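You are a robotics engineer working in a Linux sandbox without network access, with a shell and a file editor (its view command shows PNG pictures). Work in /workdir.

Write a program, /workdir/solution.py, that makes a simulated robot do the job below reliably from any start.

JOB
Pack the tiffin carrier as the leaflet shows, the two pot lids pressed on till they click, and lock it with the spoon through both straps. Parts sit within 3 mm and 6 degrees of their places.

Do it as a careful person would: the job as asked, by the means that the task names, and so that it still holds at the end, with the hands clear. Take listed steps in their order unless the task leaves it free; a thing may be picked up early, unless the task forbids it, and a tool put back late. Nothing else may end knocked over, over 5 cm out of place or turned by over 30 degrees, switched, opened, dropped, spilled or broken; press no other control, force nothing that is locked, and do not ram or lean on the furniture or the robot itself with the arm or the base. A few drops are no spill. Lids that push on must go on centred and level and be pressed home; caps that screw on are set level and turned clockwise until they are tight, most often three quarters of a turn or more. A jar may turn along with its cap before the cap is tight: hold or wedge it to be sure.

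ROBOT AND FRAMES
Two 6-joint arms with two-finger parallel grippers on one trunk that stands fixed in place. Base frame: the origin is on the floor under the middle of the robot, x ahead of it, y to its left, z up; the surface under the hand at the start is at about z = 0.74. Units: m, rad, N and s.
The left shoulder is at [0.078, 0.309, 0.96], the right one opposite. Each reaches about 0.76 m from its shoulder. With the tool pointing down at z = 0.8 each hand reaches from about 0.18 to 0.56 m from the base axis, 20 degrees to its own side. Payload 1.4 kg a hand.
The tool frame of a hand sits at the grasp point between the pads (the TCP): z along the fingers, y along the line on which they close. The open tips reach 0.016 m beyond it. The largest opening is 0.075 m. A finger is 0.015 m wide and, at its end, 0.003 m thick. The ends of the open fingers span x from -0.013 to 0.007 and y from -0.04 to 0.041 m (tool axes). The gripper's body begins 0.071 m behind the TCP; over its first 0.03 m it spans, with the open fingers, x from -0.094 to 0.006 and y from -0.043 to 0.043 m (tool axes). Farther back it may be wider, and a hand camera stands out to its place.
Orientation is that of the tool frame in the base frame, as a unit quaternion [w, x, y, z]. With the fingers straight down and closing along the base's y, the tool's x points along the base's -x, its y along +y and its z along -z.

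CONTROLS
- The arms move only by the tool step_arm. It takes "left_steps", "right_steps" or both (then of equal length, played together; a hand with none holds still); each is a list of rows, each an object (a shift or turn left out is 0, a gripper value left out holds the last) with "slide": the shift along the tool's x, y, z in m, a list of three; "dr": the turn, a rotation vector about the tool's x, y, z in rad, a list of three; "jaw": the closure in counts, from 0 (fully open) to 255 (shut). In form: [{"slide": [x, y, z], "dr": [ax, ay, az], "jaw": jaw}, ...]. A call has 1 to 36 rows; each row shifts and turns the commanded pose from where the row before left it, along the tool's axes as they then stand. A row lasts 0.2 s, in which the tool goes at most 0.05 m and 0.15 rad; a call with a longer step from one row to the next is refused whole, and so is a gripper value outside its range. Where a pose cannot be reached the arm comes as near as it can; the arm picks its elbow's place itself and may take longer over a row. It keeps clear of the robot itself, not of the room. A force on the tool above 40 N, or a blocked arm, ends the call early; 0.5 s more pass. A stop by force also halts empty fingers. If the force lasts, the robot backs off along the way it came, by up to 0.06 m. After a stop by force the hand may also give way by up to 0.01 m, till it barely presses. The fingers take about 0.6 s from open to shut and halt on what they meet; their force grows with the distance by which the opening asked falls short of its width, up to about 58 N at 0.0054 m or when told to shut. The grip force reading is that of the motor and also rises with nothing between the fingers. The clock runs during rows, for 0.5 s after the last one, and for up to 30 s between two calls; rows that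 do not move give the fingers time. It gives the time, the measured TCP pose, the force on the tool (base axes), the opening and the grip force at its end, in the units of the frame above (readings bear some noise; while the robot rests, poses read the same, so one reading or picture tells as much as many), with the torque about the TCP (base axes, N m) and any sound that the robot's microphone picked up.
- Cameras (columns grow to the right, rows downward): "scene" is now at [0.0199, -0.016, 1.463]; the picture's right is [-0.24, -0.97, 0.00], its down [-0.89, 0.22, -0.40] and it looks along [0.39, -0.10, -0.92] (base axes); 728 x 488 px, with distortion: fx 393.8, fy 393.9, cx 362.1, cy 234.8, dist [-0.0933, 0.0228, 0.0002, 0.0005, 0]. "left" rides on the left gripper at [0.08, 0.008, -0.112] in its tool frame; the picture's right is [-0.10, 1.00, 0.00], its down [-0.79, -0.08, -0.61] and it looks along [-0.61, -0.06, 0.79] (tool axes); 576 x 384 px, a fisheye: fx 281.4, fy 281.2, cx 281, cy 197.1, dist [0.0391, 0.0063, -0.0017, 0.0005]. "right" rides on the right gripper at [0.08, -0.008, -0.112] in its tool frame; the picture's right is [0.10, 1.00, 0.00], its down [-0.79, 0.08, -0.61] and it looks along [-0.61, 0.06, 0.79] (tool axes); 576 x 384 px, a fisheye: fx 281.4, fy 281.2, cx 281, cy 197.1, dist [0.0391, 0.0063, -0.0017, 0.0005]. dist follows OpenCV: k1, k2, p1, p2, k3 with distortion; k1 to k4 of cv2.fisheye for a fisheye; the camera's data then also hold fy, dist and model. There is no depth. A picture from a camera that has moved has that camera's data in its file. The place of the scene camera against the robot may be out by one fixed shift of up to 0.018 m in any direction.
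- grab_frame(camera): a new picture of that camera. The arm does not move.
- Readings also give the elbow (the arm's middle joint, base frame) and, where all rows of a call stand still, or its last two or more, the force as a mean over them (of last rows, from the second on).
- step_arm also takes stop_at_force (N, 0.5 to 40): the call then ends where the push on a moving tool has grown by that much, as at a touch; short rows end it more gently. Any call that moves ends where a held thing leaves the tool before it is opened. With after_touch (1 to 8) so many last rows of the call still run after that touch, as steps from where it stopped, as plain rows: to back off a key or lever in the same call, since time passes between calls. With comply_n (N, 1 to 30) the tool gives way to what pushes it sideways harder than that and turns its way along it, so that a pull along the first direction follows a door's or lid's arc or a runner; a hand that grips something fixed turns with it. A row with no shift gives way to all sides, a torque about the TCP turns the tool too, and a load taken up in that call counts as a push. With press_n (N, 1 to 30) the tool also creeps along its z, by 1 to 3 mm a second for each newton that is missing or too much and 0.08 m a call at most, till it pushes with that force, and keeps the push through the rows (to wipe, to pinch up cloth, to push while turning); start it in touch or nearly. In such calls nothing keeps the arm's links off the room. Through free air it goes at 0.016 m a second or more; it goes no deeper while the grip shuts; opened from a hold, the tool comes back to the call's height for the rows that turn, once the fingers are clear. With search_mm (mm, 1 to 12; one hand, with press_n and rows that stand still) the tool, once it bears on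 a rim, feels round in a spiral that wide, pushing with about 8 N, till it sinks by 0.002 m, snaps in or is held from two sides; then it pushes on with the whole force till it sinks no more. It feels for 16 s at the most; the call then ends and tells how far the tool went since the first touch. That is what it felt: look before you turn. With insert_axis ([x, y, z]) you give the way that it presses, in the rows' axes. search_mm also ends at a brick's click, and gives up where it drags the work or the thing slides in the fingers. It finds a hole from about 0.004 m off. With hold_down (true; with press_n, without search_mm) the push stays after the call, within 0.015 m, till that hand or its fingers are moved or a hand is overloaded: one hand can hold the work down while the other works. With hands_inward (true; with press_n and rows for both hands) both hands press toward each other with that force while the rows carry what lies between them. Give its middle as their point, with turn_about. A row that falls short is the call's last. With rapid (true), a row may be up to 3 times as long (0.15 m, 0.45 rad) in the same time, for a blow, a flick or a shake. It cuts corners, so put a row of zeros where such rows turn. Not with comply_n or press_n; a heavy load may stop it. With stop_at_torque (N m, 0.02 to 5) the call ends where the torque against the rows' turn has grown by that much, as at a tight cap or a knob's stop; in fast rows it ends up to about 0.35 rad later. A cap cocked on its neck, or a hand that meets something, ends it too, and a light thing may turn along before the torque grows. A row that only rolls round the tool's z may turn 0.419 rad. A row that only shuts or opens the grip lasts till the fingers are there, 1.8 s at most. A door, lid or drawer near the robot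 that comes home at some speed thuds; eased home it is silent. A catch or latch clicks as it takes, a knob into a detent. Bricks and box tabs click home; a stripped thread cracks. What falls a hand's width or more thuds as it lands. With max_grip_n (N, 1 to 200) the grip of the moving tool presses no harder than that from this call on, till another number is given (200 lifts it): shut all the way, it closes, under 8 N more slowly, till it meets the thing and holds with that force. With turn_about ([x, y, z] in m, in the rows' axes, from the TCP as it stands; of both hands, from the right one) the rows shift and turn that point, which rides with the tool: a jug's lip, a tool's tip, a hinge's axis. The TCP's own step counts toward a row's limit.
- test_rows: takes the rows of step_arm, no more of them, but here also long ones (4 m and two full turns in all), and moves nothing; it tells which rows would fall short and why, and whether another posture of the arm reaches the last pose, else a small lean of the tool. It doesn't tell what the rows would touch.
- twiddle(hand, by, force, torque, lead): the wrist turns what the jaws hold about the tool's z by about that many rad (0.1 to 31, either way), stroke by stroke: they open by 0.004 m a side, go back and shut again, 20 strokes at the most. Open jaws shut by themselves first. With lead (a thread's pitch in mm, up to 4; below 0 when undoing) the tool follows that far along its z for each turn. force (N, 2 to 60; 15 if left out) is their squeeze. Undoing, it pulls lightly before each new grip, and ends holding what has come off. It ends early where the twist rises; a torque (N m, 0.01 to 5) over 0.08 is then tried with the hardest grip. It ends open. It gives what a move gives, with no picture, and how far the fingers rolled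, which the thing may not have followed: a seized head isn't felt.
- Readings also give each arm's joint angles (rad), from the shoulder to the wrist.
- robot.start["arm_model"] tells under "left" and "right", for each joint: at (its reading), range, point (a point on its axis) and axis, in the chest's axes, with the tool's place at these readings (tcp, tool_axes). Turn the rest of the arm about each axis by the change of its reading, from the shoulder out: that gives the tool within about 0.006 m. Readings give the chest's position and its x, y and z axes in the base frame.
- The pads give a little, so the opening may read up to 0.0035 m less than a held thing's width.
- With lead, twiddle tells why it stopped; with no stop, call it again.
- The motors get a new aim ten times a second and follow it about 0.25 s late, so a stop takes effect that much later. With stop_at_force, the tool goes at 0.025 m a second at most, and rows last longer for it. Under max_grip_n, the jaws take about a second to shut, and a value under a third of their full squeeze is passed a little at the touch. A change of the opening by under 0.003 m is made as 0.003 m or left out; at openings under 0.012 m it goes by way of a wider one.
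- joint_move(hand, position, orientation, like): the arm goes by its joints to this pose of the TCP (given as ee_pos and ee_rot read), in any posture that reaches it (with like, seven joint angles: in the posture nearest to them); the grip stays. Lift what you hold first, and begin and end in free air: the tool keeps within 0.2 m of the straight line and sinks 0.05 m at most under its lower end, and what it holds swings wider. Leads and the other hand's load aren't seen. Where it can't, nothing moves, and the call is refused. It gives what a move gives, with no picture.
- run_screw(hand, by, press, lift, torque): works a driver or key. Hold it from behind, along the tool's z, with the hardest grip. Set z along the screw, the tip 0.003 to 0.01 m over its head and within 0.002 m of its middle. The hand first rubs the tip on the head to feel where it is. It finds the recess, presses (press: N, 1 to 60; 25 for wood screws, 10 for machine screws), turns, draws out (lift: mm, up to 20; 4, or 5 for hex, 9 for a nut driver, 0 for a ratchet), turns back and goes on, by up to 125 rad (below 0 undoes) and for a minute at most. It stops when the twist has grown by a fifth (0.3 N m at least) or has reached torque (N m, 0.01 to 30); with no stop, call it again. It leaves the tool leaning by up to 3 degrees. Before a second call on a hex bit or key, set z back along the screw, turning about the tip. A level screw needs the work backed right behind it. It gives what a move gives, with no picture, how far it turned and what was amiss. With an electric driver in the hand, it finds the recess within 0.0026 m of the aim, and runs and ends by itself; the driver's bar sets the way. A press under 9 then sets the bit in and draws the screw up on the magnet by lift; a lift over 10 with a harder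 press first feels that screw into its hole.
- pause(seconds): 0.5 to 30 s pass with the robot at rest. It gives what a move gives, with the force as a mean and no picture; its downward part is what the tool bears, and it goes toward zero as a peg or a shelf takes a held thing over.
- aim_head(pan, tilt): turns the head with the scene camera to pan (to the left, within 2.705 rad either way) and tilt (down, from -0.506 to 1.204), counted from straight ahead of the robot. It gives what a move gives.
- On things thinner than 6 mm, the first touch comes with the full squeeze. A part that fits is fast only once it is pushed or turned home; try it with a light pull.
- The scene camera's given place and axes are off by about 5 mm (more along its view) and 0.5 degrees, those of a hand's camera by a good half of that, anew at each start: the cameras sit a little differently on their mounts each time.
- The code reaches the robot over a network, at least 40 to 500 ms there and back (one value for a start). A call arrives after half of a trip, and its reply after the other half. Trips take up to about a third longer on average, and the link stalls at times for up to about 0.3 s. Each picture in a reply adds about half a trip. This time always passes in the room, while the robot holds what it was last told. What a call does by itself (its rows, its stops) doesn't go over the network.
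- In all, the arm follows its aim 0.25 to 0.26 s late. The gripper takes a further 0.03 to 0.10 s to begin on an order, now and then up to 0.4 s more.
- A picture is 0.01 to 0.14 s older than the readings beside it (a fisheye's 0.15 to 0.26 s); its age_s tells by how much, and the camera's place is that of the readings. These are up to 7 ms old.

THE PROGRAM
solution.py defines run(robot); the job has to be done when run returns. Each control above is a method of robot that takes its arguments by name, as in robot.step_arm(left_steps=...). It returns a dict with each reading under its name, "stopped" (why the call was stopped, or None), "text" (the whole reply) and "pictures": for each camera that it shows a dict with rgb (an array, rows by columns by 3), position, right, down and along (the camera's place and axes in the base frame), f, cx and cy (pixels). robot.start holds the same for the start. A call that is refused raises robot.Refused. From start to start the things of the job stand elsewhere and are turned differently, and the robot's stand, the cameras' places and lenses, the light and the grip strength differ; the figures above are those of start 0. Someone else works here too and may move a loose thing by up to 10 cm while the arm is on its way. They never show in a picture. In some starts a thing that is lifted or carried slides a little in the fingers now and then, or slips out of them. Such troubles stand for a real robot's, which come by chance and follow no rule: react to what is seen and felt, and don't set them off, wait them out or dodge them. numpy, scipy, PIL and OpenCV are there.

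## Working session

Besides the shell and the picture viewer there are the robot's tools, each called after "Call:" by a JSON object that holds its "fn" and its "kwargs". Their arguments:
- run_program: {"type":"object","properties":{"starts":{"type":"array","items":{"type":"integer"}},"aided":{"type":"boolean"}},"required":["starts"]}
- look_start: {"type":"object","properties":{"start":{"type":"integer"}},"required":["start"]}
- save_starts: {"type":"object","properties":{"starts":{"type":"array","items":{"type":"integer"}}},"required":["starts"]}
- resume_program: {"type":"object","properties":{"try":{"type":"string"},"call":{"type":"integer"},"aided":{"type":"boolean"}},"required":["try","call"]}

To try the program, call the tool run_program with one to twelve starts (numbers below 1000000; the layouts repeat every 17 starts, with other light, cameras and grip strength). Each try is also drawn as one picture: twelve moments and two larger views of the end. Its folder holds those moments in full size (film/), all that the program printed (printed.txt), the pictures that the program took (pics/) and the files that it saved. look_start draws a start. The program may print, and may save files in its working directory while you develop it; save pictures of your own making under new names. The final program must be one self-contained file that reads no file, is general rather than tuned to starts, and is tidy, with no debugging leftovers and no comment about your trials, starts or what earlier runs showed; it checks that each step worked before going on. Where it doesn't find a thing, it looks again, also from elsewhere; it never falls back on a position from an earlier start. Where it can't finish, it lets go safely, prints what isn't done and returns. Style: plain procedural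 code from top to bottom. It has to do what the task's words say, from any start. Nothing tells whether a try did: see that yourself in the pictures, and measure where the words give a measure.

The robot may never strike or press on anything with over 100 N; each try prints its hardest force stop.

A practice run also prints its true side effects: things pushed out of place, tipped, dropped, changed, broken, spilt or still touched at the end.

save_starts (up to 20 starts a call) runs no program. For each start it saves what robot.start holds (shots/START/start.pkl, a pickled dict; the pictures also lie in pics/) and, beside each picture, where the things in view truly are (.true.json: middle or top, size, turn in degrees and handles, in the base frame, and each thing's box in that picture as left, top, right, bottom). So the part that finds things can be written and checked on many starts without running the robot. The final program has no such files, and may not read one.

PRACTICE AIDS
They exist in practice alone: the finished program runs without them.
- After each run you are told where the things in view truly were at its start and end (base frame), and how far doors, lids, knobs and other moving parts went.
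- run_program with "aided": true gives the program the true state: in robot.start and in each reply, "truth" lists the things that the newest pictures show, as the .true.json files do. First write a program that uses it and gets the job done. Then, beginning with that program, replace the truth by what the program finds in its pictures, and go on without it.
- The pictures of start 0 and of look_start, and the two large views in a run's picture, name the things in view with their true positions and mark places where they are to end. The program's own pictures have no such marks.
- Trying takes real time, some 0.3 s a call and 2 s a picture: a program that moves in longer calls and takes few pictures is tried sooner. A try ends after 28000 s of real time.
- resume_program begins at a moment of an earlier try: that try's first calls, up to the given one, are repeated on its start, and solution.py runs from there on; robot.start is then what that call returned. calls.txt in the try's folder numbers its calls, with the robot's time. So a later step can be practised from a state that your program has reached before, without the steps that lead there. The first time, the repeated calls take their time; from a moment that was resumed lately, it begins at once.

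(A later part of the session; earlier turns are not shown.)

```bash
cd /workdir; cat src/p4_plan.py
```

```text
# ---------------------------------------------------------------- room to move
# Paths are arrays of joint readings. A cargo is a part's name with its pose in the hand.

FAR = 0.06
LEVERS = np.array([0.45, 0.45, 0.4, 0.22, 0.17, 0.1])
room = {}


def balls(points, radius=0.0):
    return np.column_stack([points, np.broadcast_to(radius, len(points))])


def arm_balls(hand, q):
    frames = true_links(hand, q)
    starts, ends, radii = arm_rods(hand, frames)
    along = starts + np.linspace(0, 1, 7)[:, None, None] * (ends - starts)
    fingers = [apply(frames[6] @ shift(y=aside), piece['corners']) for piece, aside in hand_pieces(arms[hand]['width'])]
    return np.vstack([balls(along.reshape(-1, 3), np.tile(radii, 7) + 0.01), balls(np.vstack(fingers), 0.02)])


def surroundings(without=()):
    """Balls (x, y, z, radius) that stand for all things in the room but the arms and the named parts."""
    neck = balls(block_points((-20,), (0,), np.arange(900, 1500, 50)), 0.075)
    parts = [balls(apply(pose_of(name), SHAPES[name]['points'])) for name in things if name not in without]
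    return np.vstack([room['clutter'], neck] + parts)


def off_stand(hand, frames, corners):
    """The gap between an arm and the slab that the robot's shoulders stand on."""
    starts, ends, radii = arm_rods(hand, frames)
    points = np.concatenate([apply(frames[6], corners), starts[:, 1:], ends[:, 1:]], 1)
    gaps = np.maximum(points[..., 0] - STAND_FRONT, points[..., 2] - STAND_TOP) - 0.007
    return (gaps - np.r_[np.zeros(len(corners)), radii[1:], radii[1:]]).min(1)


def clearance(hand, path, width, others, cargo=None, ground=None):
    """How near the arm, the hand and its cargo come to anything, at each point of a path."""
    frames = true_links(hand, path)
    starts, ends, radii = arm_rods(hand, frames)
    corners = np.vstack([piece['corners'] + (0, aside, 0) for piece, aside in hand_pieces(width)])
    body = apply(frames[6], corners)
    gap = np.minimum(off_stand(hand, frames, corners), off_stand(hand, links(hand, path), corners))
    gap = np.minimum(np.minimum(gap, FAR), body[..., 1].min(1) - room['wall'])
    for end in (starts[:, 1:], ends[:, 1:]):
        above = np.minimum(end[..., 2] - (ground or TABLE), end[..., 1] - room['wall'])
        gap = np.minimum(gap, (above - radii[1:]).min(1))
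    if ground:
        gap = np.minimum(gap, body[..., 2].min(1) - ground)
    foot = starts[:, :1] - (0, 0, 0.07)
    outer = np.concatenate([body, ends[:, -1:]], 1)
    own = rod_distance(outer, np.concatenate([foot, starts[:, :1]], 1), np.concatenate([starts[:, :1], ends[:, :1]], 1))
    gap = np.minimum(gap, own.min((1, 2)) - 0.064)
    for i in range(len(radii)):
        span = np.vstack([starts[:, i], ends[:, i]])
        reach = (radii[i] + FAR + others[:, 3])[:, None]
        near = others[((others[:, :3] > span.min(0) - reach) & (others[:, :3] < span.max(0) + reach)).all(1)]
        if len(near):
            distance = rod_distance(near[:, :3], starts[:, i:i + 1], ends[:, i:i + 1])[..., 0]
            gap = np.minimum(gap, (distance - near[:, 3]).min(1) - radii[i])
    local = apply(inverse(frames[6]), others[:, :3])
    local[..., 1] = np.abs(local[..., 1])
    at, which = np.nonzero((np.abs(local - (-0.045, 0, -0.034)) - others[:, 3:] < np.array([52, 65, 50]) * MM + FAR).all(-1))
    near = local[at, which]
    inside = [((near - (0, aside, 0)) @ piece['planes'][:, :3].T + piece['planes'][:, 3]).max(1)
              for piece, aside in [(PALM, 0)] + [(piece, width / 2) for piece in FINGERS[1]]]
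    np.minimum.at(gap, at, np.min(inside, 0) - others[which, 3])
    if cargo:
        shape, T = SHAPES[cargo[0]], frames[6] @ cargo[1]
        local = apply(inverse(T), others[:, :3]) / MM
        local[..., 0] = np.maximum(np.abs(local[..., 0]) - shape['radius'] + shape['girth'], 0)
        aside = np.linalg.norm(local[..., :2], axis=-1) - shape['girth']
        beyond = np.maximum(aside, np.abs(local[..., 2] - shape['height'] / 2) - shape['height'] / 2) * MM
        front = np.maximum(T[:, 0, 3] - shape['radius'] * MM - STAND_FRONT, T[:, 2, 3] - STAND_TOP)
        own = rod_distance(T[:, None, :3, 3], starts[:, :1], ends[:, :1])[:, 0, 0] - shape['radius'] * MM - 0.06
        gap = np.min([gap, (beyond - others[:, 3]).min(1), front, own, T[:, 2, 3] - ground,
                      T[:, 1, 3] - shape['radius'] * MM - room['wall']], 0)
    return gap


def straight(hand, poses, step=0.008):
    """The path along straight lines through the given poses of the tool."""
    way = [poses[0]]
    for a, b in zip(poses, poses[1:]):
        motion = to_six(inverse(a) @ b)
        count = int(max(np.linalg.norm(motion[:3]), 0.2 * np.linalg.norm(motion[3:])) / step) + 1
        way += [a @ to_pose(motion * (i + 1) / count) for i in range(count)]
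    return readings_for(hand, np.array(way))


def levelled(hand, path, cargo):
    """Postures with the wrist turned so that the cargo is level."""
    if cargo is None:
        return path
    frames = true_links(hand, path)
    T, wrist = frames[6] @ cargo[1], shift(*frames[4][:, :3, 3].T)
    righting = turn('z', heading(T)) @ inverse(T) @ shift(*T[:, :3, 3].T)
    return readings_for(hand, wrist @ righting @ inverse(wrist) @ frames[6])


def travel(a, b):
    return np.linalg.norm((a - b) * LEVERS, axis=-1)


def blend(hand, a, b, cargo):
    """From one posture to another by the joints, with the cargo kept level on the way."""
    share = np.linspace(0, 1, int(travel(a, b) / 0.015) + 3)[:, None]
    path = levelled(hand, a + share * (b - a), cargo)
    return path + (1 - share) * (a - path[0]) + share * (b - path[-1])


def route(hand, start, goal, width, cargo=None):
    """A free path between two postures: the shortest over waypoints above them and strewn between."""
    others = np.vstack([surroundings(cargo[:1] if cargo else ()), arm_balls(OTHER[hand], arms[OTHER[hand]]['q'])])
    nodes = ends = np.array([start, goal])
    tight = clearance(hand, ends, width, others, cargo, room['ground'])
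    tools = true_links(hand, ends)[6]

    def slack(path, margin):
        away = np.linalg.norm(true_links(hand, path)[6][:, None, :3, 3] - tools[:, :3, 3], axis=-1)
        wanted = np.minimum(margin, (tight - 0.003 + 8 * margin * np.maximum(away - 0.015, 0)).min(1))
        return np.minimum(0.2 * (joint_room(path) - min(0.03, joint_room(ends).min() - 0.01)),
                          clearance(hand, path, width, others, cargo, room['ground']) - wanted)

    for count, margin in ((30, 0.024), (120, 0.022), (200, 0.016), (200, 0.01)):
        rise = np.repeat(np.arange(0.03, 0.3, 0.03), 2)
        above = readings_for(hand, shift(z=rise) @ np.tile(tools, (len(rise) // 2, 1, 1)))
        between = start + rng.uniform(-0.1, 1.1, (count, 6)).mean(1, keepdims=True) * (goal - start)
        between = np.where(rng.random((count, 1)) < 0.5, between, ends[rng.integers(2, size=count)])
        offsets = rng.normal((-0.03, 0, 0.08), (0.06, 0.06, 0.09), (count, 3))
        strewn = readings_for(hand, shift(*offsets.T) @ true_links(hand, between + rng.normal(0, 0.15, (count, 6)))[6])
        fresh = levelled(hand, np.vstack([above, strewn]), cargo)
        nodes = np.vstack([nodes, fresh[slack(fresh, margin) > 0]])
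        cost, legs, scaled = travel(nodes[:, None], nodes) + 0.03, {}, nodes * LEVERS
        for _ in range(30 + count // 2):
            before = dijkstra(cost, indices=0, return_predecessors=True)[1]
            if before[1] < 0:
                break
            chain = [1]
            while chain[0] != 0:
                chain.insert(0, before[chain[0]])
            for i, j in zip(chain, chain[1:]):
                if (i, j) not in legs:
                    legs[i, j] = blend(hand, nodes[i], nodes[j], cargo)
                    free = slack(legs[i, j], margin)
                    if free.min() < 0 or np.abs(np.diff(legs[i, j], axis=0)).max() > 0.35:
                        worst = scaled[i] + np.argmin(free) / (len(free) - 1) * (scaled[j] - scaled[i])
                        cost[rod_distance(worst[None], scaled[:, None], scaled[None])[:, 0] < -1.5 * free.min()] = np.inf
                        cost[i, j] = cost[j, i] = np.inf
                        break
            else:
                return np.vstack([start[None]] + [legs[pair][1:] for pair in zip(chain, chain[1:])])
    raise Trouble(f'no free way for the {hand} hand')


# ---------------------------------------------------------------- where to take hold

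def grasps(name):
    """Poses of the tool on a part, with their cost: the camera sees best with little lean."""
    shape = SHAPES[name]
    around, yaw, roll, lean = grid(shape.get('around', (0,)), shape.get('facings', (0,)), shape.get('rolls', (0,)),
                                   (*range(-32, 41, 8), 46, 50, 53))
    poses = (turn('z', around * DEG) @ shift(*np.array(shape['hold']) * MM) @ turn('x', roll * DEG)
             @ pointing(yaw * DEG, lean * DEG) @ inverse(PINCH))
    costs = (np.maximum(0, lean - 12) / 18) ** 2 + (np.minimum(0, lean) / 25) ** 2 + (around / 90) ** 2
    return poses, costs + (roll / shape.get('bad_roll', 20)) ** 2


def likenesses(name):
    """The turns about its axis that leave a part looking the same."""
    return turn('z', np.arange(0, 2 * np.pi - 0.01, SHAPES[name].get('period', 10 * DEG)))


def opening(name):
    return min(0.075, (SHAPES[name]['thickness'] + 2 * SHAPES[name]['spare']) * MM)


def strain(path):
    """The cost of postures near the ends of the joints' travel or with a nearly straight elbow."""
    return (np.maximum(0, 1 - joint_room(path) / 0.3) ** 2 + np.maximum(0, 4.5 - (path[..., 2] - CRANK) / 0.2) ** 2
            + 0.05 * path[..., 5] ** 2)


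def options(name, poses, hands=HANDS, grasp=None, graze=0.0, shunned=()):
    """The least cost of leading a part through poses, by hand, grasp and likeness of the part.

    It is higher where the stand would hide the part from the hand's camera, and near shunned poses of the tool.
    """
    tools, own = grasps(name) if grasp is None else (grasp[None], np.zeros(1))
    ways = poses @ likenesses(name)[:, None]
    last = ways[:, -1] @ tools[:, None]
    extra = own[:, None] / 2 + sum(np.exp(-((last - T)[..., :3, :3] ** 2).sum((-2, -1)) / 0.12) for T in shunned)
    least = np.full((2, len(tools), len(ways)), np.inf)
    for hand in hands:
        keys = readings_for(hand, ways @ tools[:, None, None])
        unseen = np.clip(behind_stand(poses[-1, :3, 3], (last @ MOUNT[hand])[..., :3, 3]) / 0.05 + 0.5, 0, 1)
        least[HANDS.index(hand)] = np.where(joint_room(keys).min(-1) > 0.06, strain(keys).max(-1) + extra + 5 * unseen ** 2, np.inf)
    return dict(name=name, ways=ways, tools=tools, least=least, known={}, others=surroundings((name,)) - (0, 0, 0, graze))


def full_cost(option, key):
    """The cost of a hand and grasp with regard to what stands around, and the part's last pose."""
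    if key not in option['known']:
        hand, grasp, width = HANDS[key[0]], option['tools'][key[1]], opening(option['name'])
        costs, best = option['least'][key], (np.inf, None)
        for i in np.argsort(costs):
            if costs[i] >= best[0]:
                break
            way = option['ways'][i]
            keys = readings_for(hand, way @ grasp)
            own = balls(apply(way[-1], SHAPES[option['name']]['points']))
            gap = min(clearance(hand, keys, width, option['others']).min(),
                      0.006 + clearance(hand, keys[-1:], width, own)[0])
            if gap > 0.002:
                path = straight(hand, way @ grasp, 0.015)
                gap = min(gap, clearance(hand, path, width, option['others']).min())
                cost = costs[i] + 3 * max(0, 1 - gap / 0.014) ** 2
                if gap > 0.002 and cost < best[0] and np.abs(np.diff(path, axis=0)).max() < 0.3:
                    best = (cost, way[-1])
        option['known'][key] = best
    return option['known'][key]


def pair_bounds(first, last):
    return first['least'].min(-1) + last['least'].min(-1)


def best_leg(first, last, limit=np.inf):
    """The cheapest hand and grasp that serve at both ends of a leg."""
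    bounds, best = pair_bounds(first, last), dict(cost=limit)
    for key in zip(*np.unravel_index(np.argsort(bounds, None), bounds.shape)):
        if bounds[key] >= best['cost']:
            break
        cost, end = full_cost(last, key)
        if cost < best['cost'] and cost + full_cost(first, key)[0] < best['cost']:
            best = dict(cost=cost + full_cost(first, key)[0], hand=HANDS[key[0]], grasp=last['tools'][key[1]],
                        start=full_cost(first, key)[1], end=end)
    return best if 'hand' in best else dict(cost=np.inf)


def vantage(hand, target, along, others):
    """A posture from which a hand's camera looks at a point from a little above, and from the side of a heading."""
    yaw, distance = grid(np.arange(0, 360, 4) * DEG, np.arange(0.22, 0.42, 0.02))
    eyes = shift(*target) @ pointing(yaw, 63 * DEG) @ shift(z=-distance)
    postures = readings_for(hand, shift(*eyes[:, :3, 3].T) @ pointing(yaw, 46 * DEG) @ shift(*-MOUNT[hand][:3, 3]))
    costs = strain(postures) + ((np.abs(wrap(yaw - along)) - 70 * DEG) / 0.5) ** 2 + (distance - 0.22) / 0.06
    free = (joint_room(postures) > 0.06) & (clearance(hand, postures, 0.075, others, ground=room['ground']) > 0.025)
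    if not free.any():
        raise Trouble(f'the {hand} hand has no place to watch from')
    return postures[np.argmin(np.where(free, costs, np.inf))]


def free_spots(name, near, count, reserved=()):
    """Places on the table with room for a part, the nearest to a point first."""
    spots = np.column_stack(grid(np.arange(0.2, 0.6, 0.01), np.arange(-0.6, 0.4, 0.01)))
    others = np.vstack([surroundings((name,)), *reserved])
    gap = (cdist(spots, others[:, :2]) - others[:, 3]).min(1)
    gap = np.minimum(gap, spots[:, 0] - STAND_FRONT) - SHAPES[name]['radius'] * MM
    costs = np.where(gap > 0.01, np.linalg.norm(spots - near, axis=1) + 2 * np.maximum(0, 0.03 - gap), np.inf)
    chosen = []
    while len(chosen) < count and costs.min() < np.inf:
        chosen.append(spots[np.argmin(costs)])
        costs[np.linalg.norm(spots - chosen[-1], axis=1) < 0.04] = np.inf
    return chosen
```

```bash
cd /workdir; cat src/p7_work.py
```

```text
# ---------------------------------------------------------------- the parts' ways into the carrier
# A stop on a part's way: the thing it is reckoned from, the place on that and the tolerance (mm).
# The last stop is where the part is to stay. Tiers and the top lid enter between the straps from
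# the side, so that they cannot catch on the straps' tips.

HANDOVER = (0.33, 0.0)
SKEW = 165 * DEG
TAPS = np.array([(0, 0), (0, 1), (0, -1), (1, 0), (-1, 0), (0, 2), (0, -2), (1.4, -1.4), (1.4, 1.4), (-1.4, 1.4), (-1.4, -1.4), (0, 0)])


def stop(reference, place, tolerance, degrees=1.0):
    turns = degrees * np.array([DEG, DEG, max(0.8 * DEG, 0.015 * tolerance[1])])
    return dict(reference=reference, pose=shift(*np.array(place) * MM), tolerance=np.r_[np.array(tolerance) * MM, turns])


def straight_down(reference, heights, y=0, short=2.8):
    """From a loose stop to a fine one just above an opening, and on into it."""
    tolerances = [(2.5, 2.5, 4), (0.8, 0.8, 1.5)] + [(2, 2, 3)] * (len(heights) - 3) + [(2, 2, short)]
    return [stop(reference, (0, y, z), tolerance) for z, tolerance in zip(heights, tolerances)]


def spoon_way():
    """Fine stops just before each strap, and steps all along so short that a blocked one cannot tip the carrier."""
    fine = {157: ((1.2, 0.9, 0.5), 0.6), 37: ((1.5, 1.2, 0.8), 0.7), 14: ((1, 4, 4), 2)}
    return [stop('frame', (171, 0, 213), (3, 1.5, 1.5)), stop('frame', (157.5, 0, 213), (2, 3, 3.5), 1.6)] + [
        stop('frame', (x, 0, 208.5), *fine.get(x, ((4, 3, 3.5), 1.6))) for x in (157, 147, 135, 122, 104, 86, 66, 52, 37, 27, 14)]


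def tier_way(below):
    z = 3.5 if below == 'frame' else 45
    return [stop('frame', (0, 58, 240), (8, 8, 8)), stop('frame', (0, 58, 200), (3, 6, 4)), stop('frame', (0, 24, 198.5), (1.5, 3, 1.5)),
            stop('frame', (0, 0, 198.5), (2.5, 2, 3)), stop('frame', (0, 0, 180), (3, 3, 5)),
            stop(below, (0, 0, z + 8.5), (0.7, 0.7, 2)), stop(below, (0, 0, z), (2, 2, 2.5))]


def inner_lid_way(tier):
    return [stop('frame', (0, 0, 238), (3, 3, 4))] + straight_down(tier, (0, 55, 44, 27.8))[1:]


WAYS = {'rice tier': tier_way('frame'), 'inner lid 1': inner_lid_way('rice tier'),
        'curry tier': tier_way('rice tier'), 'inner lid 2': inner_lid_way('curry tier'),
        'chapati tier': tier_way('curry tier'), 'inner lid 3': inner_lid_way('chapati tier'),
        'empty tier': tier_way('chapati tier'),
        'red pot': straight_down('empty tier', (68, 20, 8.8), 25.3), 'green pot': straight_down('empty tier', (68, 20, 8.8), -25.3),
        'red lid': straight_down('red pot', (66, 29.5, 19)), 'green lid': straight_down('green pot', (66, 29.5, 19)),
        'top lid': [stop('frame', (0, 55, 240), (8, 8, 8)), stop('frame', (0, 55, 204), (1.5, 6, 3)),
                    stop('empty tier', (0, 0, 55), (0.8, 0.8, 1.5)), stop('empty tier', (0, 0, 44.5), (2, 2, 3))],
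        'handle': straight_down('frame', (247, 232, 220, 207), short=5),
        'spoon': spoon_way()}


def rise_of(name):
    """How far above its grasp a hand comes and goes."""
    return max(60, SHAPES[name]['height'] - SHAPES[name]['hold'][2] + 25) * MM


def table_way(name, spot, yaw):
    """The way down onto a spot of the table."""
    T = shift(*spot) @ turn('z', yaw)
    drop = max(0, 10 - SHAPES[name]['hold'][2]) * MM
    return [dict(stop('table', (0, 0, 0), (4, 4, 4.5)), pose=shift(z=z) @ T) for z in (rise_of(name), drop)]


def poses_of(way):
    return np.array([pose_of(at['reference']) @ at['pose'] for at in way])


def like(name, T, near):
    """The likeness of a part's pose T whose heading is closest to that of the pose near."""
    angle = heading(inverse(T) @ near)
    return T @ turn('z', angle - wrap(angle, SHAPES[name]['period']) if 'period' in SHAPES[name] else angle)


def goal_at(name, at):
    return like(name, poses_of([at])[0], pose_of(name))


def miss_at(name, at):
    """How far a part is off a stop: its shift and turn in the stop's axes."""
    goal = poses_of([at])[0]
    return to_six(inverse(goal) @ like(name, pose_of(name), goal))


def plan(name, way, graze=0.0):
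    """The next leg for a part: along its way or, where no grasp serves well, to a spot between."""
    picks = options(name, shift(z=np.array([rise_of(name), 0])) @ pose_of(name), graze=graze, shunned=room['tried'].get(name, ()))
    puts = options(name, poses_of(way), HANDS if way[-1]['reference'] == 'table' else ('right',), graze=graze)
    best = dict(best_leg(picks, puts), way=way)
    total, between, detour = best['cost'], [], 4 if name == 'spoon' else 1
    if things[name]['carrier'] == 'table' and total > detour + picks['least'].min() + puts['least'].min():
        for spot in free_spots(name, HANDOVER, 10):
            for yaw in np.arange(0, SHAPES[name].get('period', 0.1) - 0.01, np.pi / 6):
                down = table_way(name, spot, yaw)
                middle = options(name, poses_of(down))
                between.append((detour + pair_bounds(picks, middle).min() + pair_bounds(middle, puts).min(), middle, down))
    for bound, middle, down in sorted(between, key=lambda entry: entry[0])[:15]:
        if bound < total - 0.5:
            second = best_leg(middle, puts, total - detour)['cost']
            first = best_leg(picks, middle, total - detour - second) if second < np.inf else dict(cost=np.inf)
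            if detour + first['cost'] + second < total:
                best, total = dict(first, way=down), detour + first['cost'] + second
    if total < np.inf:
        return best
    if graze < 0.008:
        return plan(name, way, graze + 0.004)
    raise Trouble(f'no hand can take the {name} to its place')


# ---------------------------------------------------------------- picking up and putting down

def weight_of(name):
    return (0, 0, -9.81 * SHAPES[name]['mass'])


def absent(fit):
    return fit is not None and fit['share'] < 0.4 and len(fit['edges']) > 20


def holding(hand, name):
    width = arms[hand]['width'] / MM
    return arms[hand]['gap'] == 0 and width > 1.2 and abs(width + 1.5 - SHAPES[name]['thickness']) < 4


def confirm(robot, hand, name, strict):
    """Looks at a part that is to be taken, and once more if it does not seem to be there."""
    for _ in range(2):
        fit = look(robot, hand).get(name)
        if fit is None or fit['good'] or not (strict or absent(fit)):
            return
        doubt(name, spread(4, 0.5, 0.3, 3 if 'period' in SHAPES[name] else 0))
    things[name].update(doubted=True, faint=True)
    raise Trouble(f'the {name} is not where it was')


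def reach_for(robot, hand, name, grasp, height, tolerance):
    """Brings the open hand to a height above its grasp on a part, looking and correcting in turn."""
    hold = shift(*(grasp @ PINCH)[:3, 3])
    nose = inverse(grasp) @ hold
    slide(robot, hand, [shift(z=height) @ pose_of(name) @ grasp])
    for _ in range(4):
        confirm(robot, hand, name, strict=False)
        goal = shift(z=height) @ pose_of(name) @ hold
        if settle(robot, hand, nose, goal, tolerance, 3):
            return
    if (np.abs(to_six(inverse(goal) @ pose_of(hand) @ nose)) > 2 * tolerance).any():
        raise Trouble(f'the {hand} hand does not get to the {name}')


def take(robot, hand, name, grasp):
    """Takes hold of a part by a grasp: the tool's pose on the part."""
    shape, half = SHAPES[name], opening(name) / MM / 2
    park(robot, OTHER[hand])
    go(robot, hand, readings_for(hand, shift(z=rise_of(name)) @ pose_of(name) @ grasp), opening(name))
    confirm(robot, hand, name, strict=things[name]['carrier'] == 'table' and not things[name].get('faint'))
    reach_for(robot, hand, name, grasp, rise_of(name) - 0.03, spread(2.5, 4, 2, 2))
    tips = apply(pose_of(name) @ grasp, block_points((-6, 7), (-half, half), (16,)))
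    tolerance = spread(1.8, 1.4, 1.5, 1.5) * (1, 0.6 if name == 'spoon' else 1, 1, 1, 1, 1)
    reach_for(robot, hand, name, grasp, max(0, TABLE - tips[:, 2].min()), tolerance)
    fingers(robot, hand, 0, max_grip_n=shape.get('grip', 200))
    if not holding(hand, name):
        raise Trouble(f'the fingers missed the {name}')
    set_thing(name, hand, relative(name, hand), spread(2, 1.5, 1.5, 2))
    arms[hand]['load_at'] = apply(relative(name, hand), UP[None] * 0.3 * shape['height'] * MM)[0]
    look(robot, hand)


def lift(robot, hand, name):
    slide(robot, hand, [shift(z=0.008) @ pose_of(hand)], load=weight_of(name))
    rise(robot, hand, 0.055)
    doubt(name, spread(1.5, 1.5, 2, 1.5))
    look(robot, hand)
    if not holding(hand, name):
        raise Trouble(f'the {name} has slipped out')


def tool_for(hand, name, T):
    """The tool's pose that brings the part in the hand to the pose T."""
    return T @ inverse(relative(name, hand))


def look_inside(robot, hand, way):
    """A look while a part may be touching the carrier and shifting it; the full carrier hardly moves."""
    if way is WAYS['spoon']:
        doubt('frame', spread(0.2, 0.03, 0.05, 0.1))
        return look(robot, OTHER[hand], 'scene', hand)
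    if way[-1]['reference'] != 'table':
        doubt('frame', spread(0.6, 0.1, 0.2, 0.6))
    return look(robot, hand)


def loosen(hand, name):
    """Allows for a part having swung between the fingers."""
    doubt(name, np.array([MM, 0, MM, 0, 1.5 * DEG, 0]), relative(hand, name) @ PINCH)


def watch(robot, hand, name, way):
    """Sends the other hand to look on from the side, since the spoon's tip is hidden from the hand that holds it."""
    postures = readings_for(hand, tool_for(hand, name, poses_of(way)[[0, 6, -1]]))
    line = apply(pose_of('frame'), block_points((-60, 0, 60, 120, 180), (0,), (213,)))
    head_view = balls(np.linspace(line, room['head'], 20).reshape(-1, 3), -0.01)
    others = np.vstack([surroundings(), head_view] + [arm_balls(hand, q) for q in postures])
    go(robot, OTHER[hand], vantage(OTHER[hand], line[2], heading(pose_of('frame')), others))
    loosen(hand, name)


def strap_tips():
    return apply(pose_of('frame'), block_points((-60, 60), (0,), (215,)))


def leading(hand, name, goal, tolerance):
    """The leading point of the part in the hand, where that is with the part at the pose goal, and the tolerance."""
    nose = shift(SHAPES[name].get('nose', 0) * MM)
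    tolerance = tolerance if 'period' in SHAPES[name] else np.r_[tolerance[:5], 0.3]
    return inverse(pose_of(hand)) @ like(name, pose_of(name), goal) @ nose, goal @ nose, tolerance


def align(robot, hand, name, way, at):
    """Nudges and looks in turn till the part in the hand is at a stop; a part that does not follow is not forced."""
    stuck = 0
    for _ in range(4):
        nose, goal, tolerance = leading(hand, name, poses_of([at])[0], at['tolerance'])
        if settle(robot, hand, nose, goal, tolerance, 3):
            return
        stuck += (np.abs(to_six(inverse(goal) @ pose_of(hand) @ nose)) > tolerance + spread(3, 3, 2.5, 2.5)).any()
        look_inside(robot, hand, way)
        if way[-1]['reference'] != 'table' and np.linalg.norm(strap_tips() - room['tips'], axis=1).max() > 0.007:
            raise Trouble('the carrier is being pushed')
        if stuck > 1:
            raise Trouble(f'the {name} cannot be lined up')


def advance(robot, hand, name, way, start, end, last):
    """Goes from one stop to the next, if near by the joints that keep the line best; tells whether the part got there."""
    for beyond in (0.002 * (last and name != 'spoon'), 0.003):
        a, b = poses_of([start, end])
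        line = unit((inverse(b) @ a)[:3, 3])
        goal, turns = b @ shift(*-beyond * line), np.array([1, 0.8, 0.6] if name == 'spoon' else [1.5, 1.5, 1.2]) * DEG
        if np.linalg.norm(goal[:3, 3] - pose_of(name)[:3, 3]) > 0.026:
            slide(robot, hand, [tool_for(hand, name, like(name, goal, pose_of(name)))])
        else:
            nudge(robot, hand, best_step(hand, *leading(hand, name, goal, np.r_[(0.5 + 2 * line ** 2) * MM, turns])), free=False)
        if name == 'spoon' and miss_at(name, end)[:3] @ line > 0.006:
            note('step', name, end)
            return False
        look_inside(robot, hand, way)
        note('step', name, end)
        if not holding(hand, name):
            raise Trouble(f'the {name} has slipped out')
        if miss_at(name, end)[:3] @ line < max(end['tolerance'][:3] @ line ** 2, 0 if last else 0.004):
            return True
    return False


def leg_of(name, way):
    """The index of the stop that a part has passed last."""
    places = poses_of(way)[:, :3, 3]
    return np.argmin(rod_distance(pose_of(name)[None, :3, 3], places[:-1], places[1:]))


def follow(robot, hand, name, way):
    """Leads a part from stop to stop; where it is held up, it goes back and tries a little to the side."""
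    offset = np.zeros(3)
    for index in range(leg_of(name, way), len(way) - 1):
        a, b = poses_of(way[index:index + 2])
        along = np.argmax(np.abs(inverse(b) @ a)[:3, 3])
        across = np.eye(3)[[axis for axis in (1, 0, 2) if axis != along]] * SHAPES[name].get('tap', 1.3) * MM
        for aside in offset + TAPS @ across:
            start, end = [dict(at, pose=at['pose'] @ shift(*aside)) for at in way[index:index + 2]]
            align(robot, hand, name, way, start)
            note('aligned', name, way[index])
            if index == len(way) - 2 or name == 'spoon' and index in (2, 10):
                checkpoint(robot, name + ' hover')
            if advance(robot, hand, name, way, start, end, index == len(way) - 2):
                offset = aside
                break
            note('BLOCKED', name, end)
            slide(robot, hand, [shift(*(poses_of([start])[0] - pose_of(name))[:3, 3]) @ pose_of(hand)])
            loosen(hand, name)
            doubt('frame', spread(0.5, 0, 0, 0.3))
            look_inside(robot, hand, way)
        else:
            raise Trouble(f'the {name} does not go in')
    if way is WAYS['spoon']:
        align(robot, hand, name, way, end)


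def press(robot, hand, name, way):
    """Presses a pot's lid harder and harder, till it clicks."""
    for force in (8, 14, 19, 24, 29, 34):
        if not arms[hand]['clicked']:
            drive(robot, hand, arms[hand]['q'][None], 0.02, (0, 0, force))
            note(f'press {force}', name, way[-1])
    drive(robot, hand, arms[hand]['q'][None], load=(0, 0, 0))
    if not arms[hand]['clicked']:
        raise Trouble(f'the {name} does not click')


def let_go(robot, hand, name, way):
    """Opens the fingers, draws the hand off and checks that the part has stayed at its place."""
    at = way[-1]
    if np.abs(arms[hand]['load']).max() > 1.5:
        drive(robot, hand, arms[hand]['q'][None], load=(0, 0, 0))
    arms[hand]['load'] = np.zeros(3)
    place = like(name, relative(name, at['reference']), at['pose'])
    fingers(robot, hand, opening(name))
    arms[hand]['way'] = None
    set_thing(name, at['reference'], place, spread(1.5, 1.5, 1.2, 1.5))
    things[name]['packed'] = at['reference'] != 'table'
    gone = []
    for up in (0.025, max(rise_of(name), -np.diff(poses_of(way)[[0, -1], 2, 3])[0]) - 0.025):
        rise(robot, hand, up, 0.08)
        fit = look_inside(robot, hand, way).get(name)
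        gone.append(fit is not None and fit['share'] < 0.48 if name == 'spoon' else name in TIERS and absent(fit))
        note('left', name, at)
    for flat in ('frame', name):
        if things[flat]['carrier'] == 'table':
            lay_flat(flat)
    if packed(name) and not arms[hand]['clicked'] and (all(gone) or not in_place(name)):
        things[name]['packed'] = False
        raise Trouble(f'the {name} does not sit right')


def in_place(name):
    limits = spread(2.8, 5.5, 5, 2.5) * (1, 1, 1, 3, 1, 1) if name == 'spoon' else spread(4, 5.5, 5, 5)
    return (np.abs(miss_at(name, WAYS[name][-1])) < limits).all()


def bring(robot, hand, name, way, end):
    """Carries the part in the hand to the start of its way; end is the likeness in which it is to arrive."""
    go(robot, hand, readings_for(hand, tool_for(hand, name, like(name, poses_of(way)[0], end))))


def put(robot, hand, name, way):
    """Takes the part in the hand along the rest of its way and leaves it at the end."""
    arms[hand].update(way=way, clicked=False)
    if way is WAYS['spoon']:
        watch(robot, hand, name, way)
    if not carrier_seen(look_inside(robot, hand, way)) and way[-1]['reference'] != 'table':
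        doubt('frame', spread(3, 0, 0, 1))
        if not carrier_seen(look_inside(robot, hand, way)):
            raise Trouble('the carrier is not where it was')
    room['tips'] = strap_tips()
    follow(robot, hand, name, way)
    if 'pot' in way[-1]['reference']:
        press(robot, hand, name, way)
    let_go(robot, hand, name, way)


def carry(robot, name, way):
    """Takes a part along a way or, where it has to change grasps, to a spot between."""
    leg, on_table = plan(name, way), things[name]['carrier'] == 'table'
    hand = leg['hand']
    print('=====', name, hand, round(leg['cost'], 1), 'lean %.0f' % (tilt(leg['grasp'] @ DOWN) / DEG), leg['grasp'][:3, 3] / MM,
          leg['way'][-1]['reference'], leg['end'][:2, 3] / MM)
    set_turned(name, inverse(pose_of(name)) @ leg['start'])
    room['tried'].setdefault(name, []).append(pose_of(name) @ leg['grasp'])
    take(robot, hand, name, leg['grasp'])
    if on_table:
        lift(robot, hand, name)
        bring(robot, hand, name, leg['way'], leg['end'])
    else:
        drive(robot, hand, arms[hand]['q'][None], load=weight_of(name))
    print('  in hand', to_six(leg['grasp'] @ relative(name, hand)) * (1e3, 1e3, 1e3, 57, 57, 57), arms[hand]['width'])
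    put(robot, hand, name, leg['way'])
    room['tried'][name].pop()


# ---------------------------------------------------------------- after a mishap

def back_out(robot, hand, name):
    """Takes the part in the hand back to the start of the way that it is on, or else a little up."""
    way = arms[hand]['way']
    if way is None:
        return rise(robot, hand, 0.03)
    ahead, *places = poses_of(way)[leg_of(name, way) + 1::-1, :3, 3]
    line = unit(ahead - places[0])
    here = ahead + line * ((pose_of(name)[:3, 3] - ahead) @ line)
    slide(robot, hand, [shift(*place - here) @ pose_of(hand) for place in places], 0.04, weight_of(name))
    arms[hand]['way'] = None


def set_aside(robot, hand, name):
    """Stands the part in the hand on a free spot of the table."""
    grasp, best = inverse(relative(name, hand)), (np.inf, None, None)
    for spot in free_spots(name, pose_of(name)[:2, 3], 12):
        for yaw in np.arange(0, SHAPES[name].get('period', 0.1) - 0.01, np.pi / 6):
            way = table_way(name, spot, yaw)
            option = options(name, poses_of(way), (hand,), grasp)
            option['least'] += 4 * travel(readings_for(hand, option['ways'][:, 0] @ grasp), arms[hand]['q'])
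            cost, end = full_cost(option, (HANDS.index(hand), 0))
            best = min(best, (cost, way, end), key=lambda entry: entry[0])
    if best[1] is None:
        raise Trouble(f'no room to set the {name} down')
    bring(robot, hand, name, *best[1:])
    put(robot, hand, name, best[1])


def fallen(name, way):
    """Enters a part that has left the fingers: in the carrier if it was over it, else on the table below."""
    T = upright(pose_of(name))
    if way and way[-1]['reference'] != 'table':
        at = way[-1]
        x, y = miss_at(name, at)[:2]
        if np.hypot(x, y) < (0.06 if name == 'spoon' else 0.015):
            T = like(name, at['pose'] @ shift(x, y), relative(name, at['reference']))
            return set_thing(name, at['reference'], T, spread(5, 4, 4, 4))
    set_thing(name, 'table', shift(*T[:2, 3]) @ turn('z', heading(T)), standing(name, 8, 8))


def free_hands(robot):
    """Sets down what the hands hold, and parks them."""
    for hand in sorted(HANDS, key=lambda hand: cargo_of(hand) is None):
        arm, name = arms[hand], (cargo_of(hand) or [None])[0]
        if arm['way'] and arm['way'][-1]['reference'] != 'table':
            doubt('frame', spread(2, 0, 0, 3))
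        if name and holding(hand, name):
            back_out(robot, hand, name)
            look(robot, 'scene')
            set_aside(robot, hand, name)
        elif travel(arm['q'], PARKED) > 0.03:
            way = arm['way']
            arm.update(load=np.zeros(3), way=None)
            if name:
                fallen(name, way)
            if arm['gap'] == 0:
                fingers(robot, hand, arm['width'] + 0.016)
            rise(robot, hand, 0.05)
    for hand in SIDE:
        park(robot, hand)


def review(robot):
    """Brings the places of the carrier and the loose parts up to date; what neither hand nor head found is sought anew."""
    picture = inspect(robot, 'scene')
    verdict = picture['verdict']
    for name in list(things):
        if things[name].pop('doubted', False) and not (name in verdict and verdict[name]['good']):
            del things[name]
    if packed('rice tier') and not carrier_seen(verdict):
        find_carrier(robot)
        picture = inspect(robot, 'scene')
    if packed('rice tier'):
        check_heading(picture)
    find_missing(robot)


def give_up(robot):
    """Lowers whatever is still held till it rests, lets go and draws the hands back."""
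    with contextlib.suppress(Trouble):
        return free_hands(robot)
    for hand in SIDE:
        name = (cargo_of(hand) or [None])[0]
        if name and arms[hand]['way'] is None:
            path = straight(hand, [pose_of(hand), shift(z=TABLE - pose_of(name)[2, 3]) @ pose_of(hand)])
            with contextlib.suppress(Trouble):
                send(robot, hand, rows_to(hand, aims_for(hand, path, 0, arms[hand]['load'])), stop_at_force=12)
        if name:
            fallen(name, None)
        arms[hand]['load'] = np.zeros(3)
        with contextlib.suppress(Trouble):
            fingers(robot, hand, opening(name) if name else 0.075)
            rise(robot, hand, 0.08)
            park(robot, hand)


# ---------------------------------------------------------------- the job

def siting():
    """The next errand for standing the frame where the right hand works best: straps nearly in line with that arm."""
    out = pose_of('frame')[:2, 3] - SHOULDER['right'][:2, 3]
    skew = wrap(np.arctan2(out[1], out[0]) - SKEW - heading(pose_of('frame')), np.pi)
    reach, angle = grid(np.arange(0.36, 0.402, 0.005), np.arange(0, 56, 1) * DEG)
    spots = SHOULDER['right'][:2, 3] + reach[:, None] * np.c_[np.cos(angle), np.sin(angle)]
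    fixed = (cdist(spots, room['clutter'][:, :2]) - room['clutter'][:, 3]).min(1) - 0.062
    nearest = np.argmin(np.linalg.norm(spots - pose_of('frame')[:2, 3], axis=1))
    if abs(skew) < 6 * DEG and np.linalg.norm(spots[nearest] - pose_of('frame')[:2, 3]) < 0.012 and fixed[nearest] > 0.07:
        if np.cos(np.arctan2(out[1], out[0]) - heading(pose_of('frame'))) > 0:
            set_turned('frame', turn('z', np.pi))
        return None
    gaps = {name: cdist(spots, apply(pose_of(name), SHAPES[name]['points'])[:, :2]).min(1) - 0.062 for name in things if name != 'frame'}
    costs = ((reach - 0.375) / 0.03) ** 2 + (angle - 0.5) ** 2 + 30 * np.maximum(0, 1 - fixed / 0.1)
    for name, gap in gaps.items():
        costs += np.where(gap < 0.012, 30 if name == 'spoon' else 2.5, np.maximum(0, 1.5 - gap / 0.016))
    best = np.argmin(costs)
    for name, gap in gaps.items():
        if gap[best] < 0.012:
            T = pose_of(name)
            return name, table_way(name, free_spots(name, T[:2, 3], 1, [(*spots[best], TABLE, 0.075)])[0], heading(T))
    return 'frame', table_way('frame', spots[best], angle[best] - SKEW)


def next_errand():
    """The next part to be moved, and its way; parts that later ones hide are no longer looked for."""
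    done = list(itertools.takewhile(packed, WAYS))
    for i, name in enumerate(done):
        things[name]['covered'] = any(later in TIERS + ('top lid',) for later in done[i + 1:])
    name = list(WAYS)[len(done)]
    return (siting() if things['rice tier']['carrier'] == 'table' else None) or (name, WAYS[name])


def pack(robot):
    """Runs errand after errand; after a mishap it frees the hands and goes on."""
    mishaps, upset = 0, False
    for _ in range(100):
        try:
            if upset:
                free_hands(robot)
            upset = False
            checkpoint(robot, 'errand')
            review(robot)
            carry(robot, *next_errand())
        except Trouble as trouble:
            print(f'Mishap: {trouble}.')
            mishaps, upset = mishaps + 1, True
        if packed('spoon'):
            return
        if mishaps > 24:
            break
    raise Trouble('too much has gone wrong')


def run(robot):
    begin_belief()
    begin_arms(robot)
    try:
        survey(robot)
        pack(robot)
        free_hands(robot)
        print('The carrier is packed and locked.')
    except Trouble as trouble:
        give_up(robot)
        print(f'Stopped, as {trouble}. Not in place:', ', '.join(name for name in WAYS if not packed(name)) or 'nothing')


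def note(*a):
    pass


def checkpoint(*a):
    pass
```

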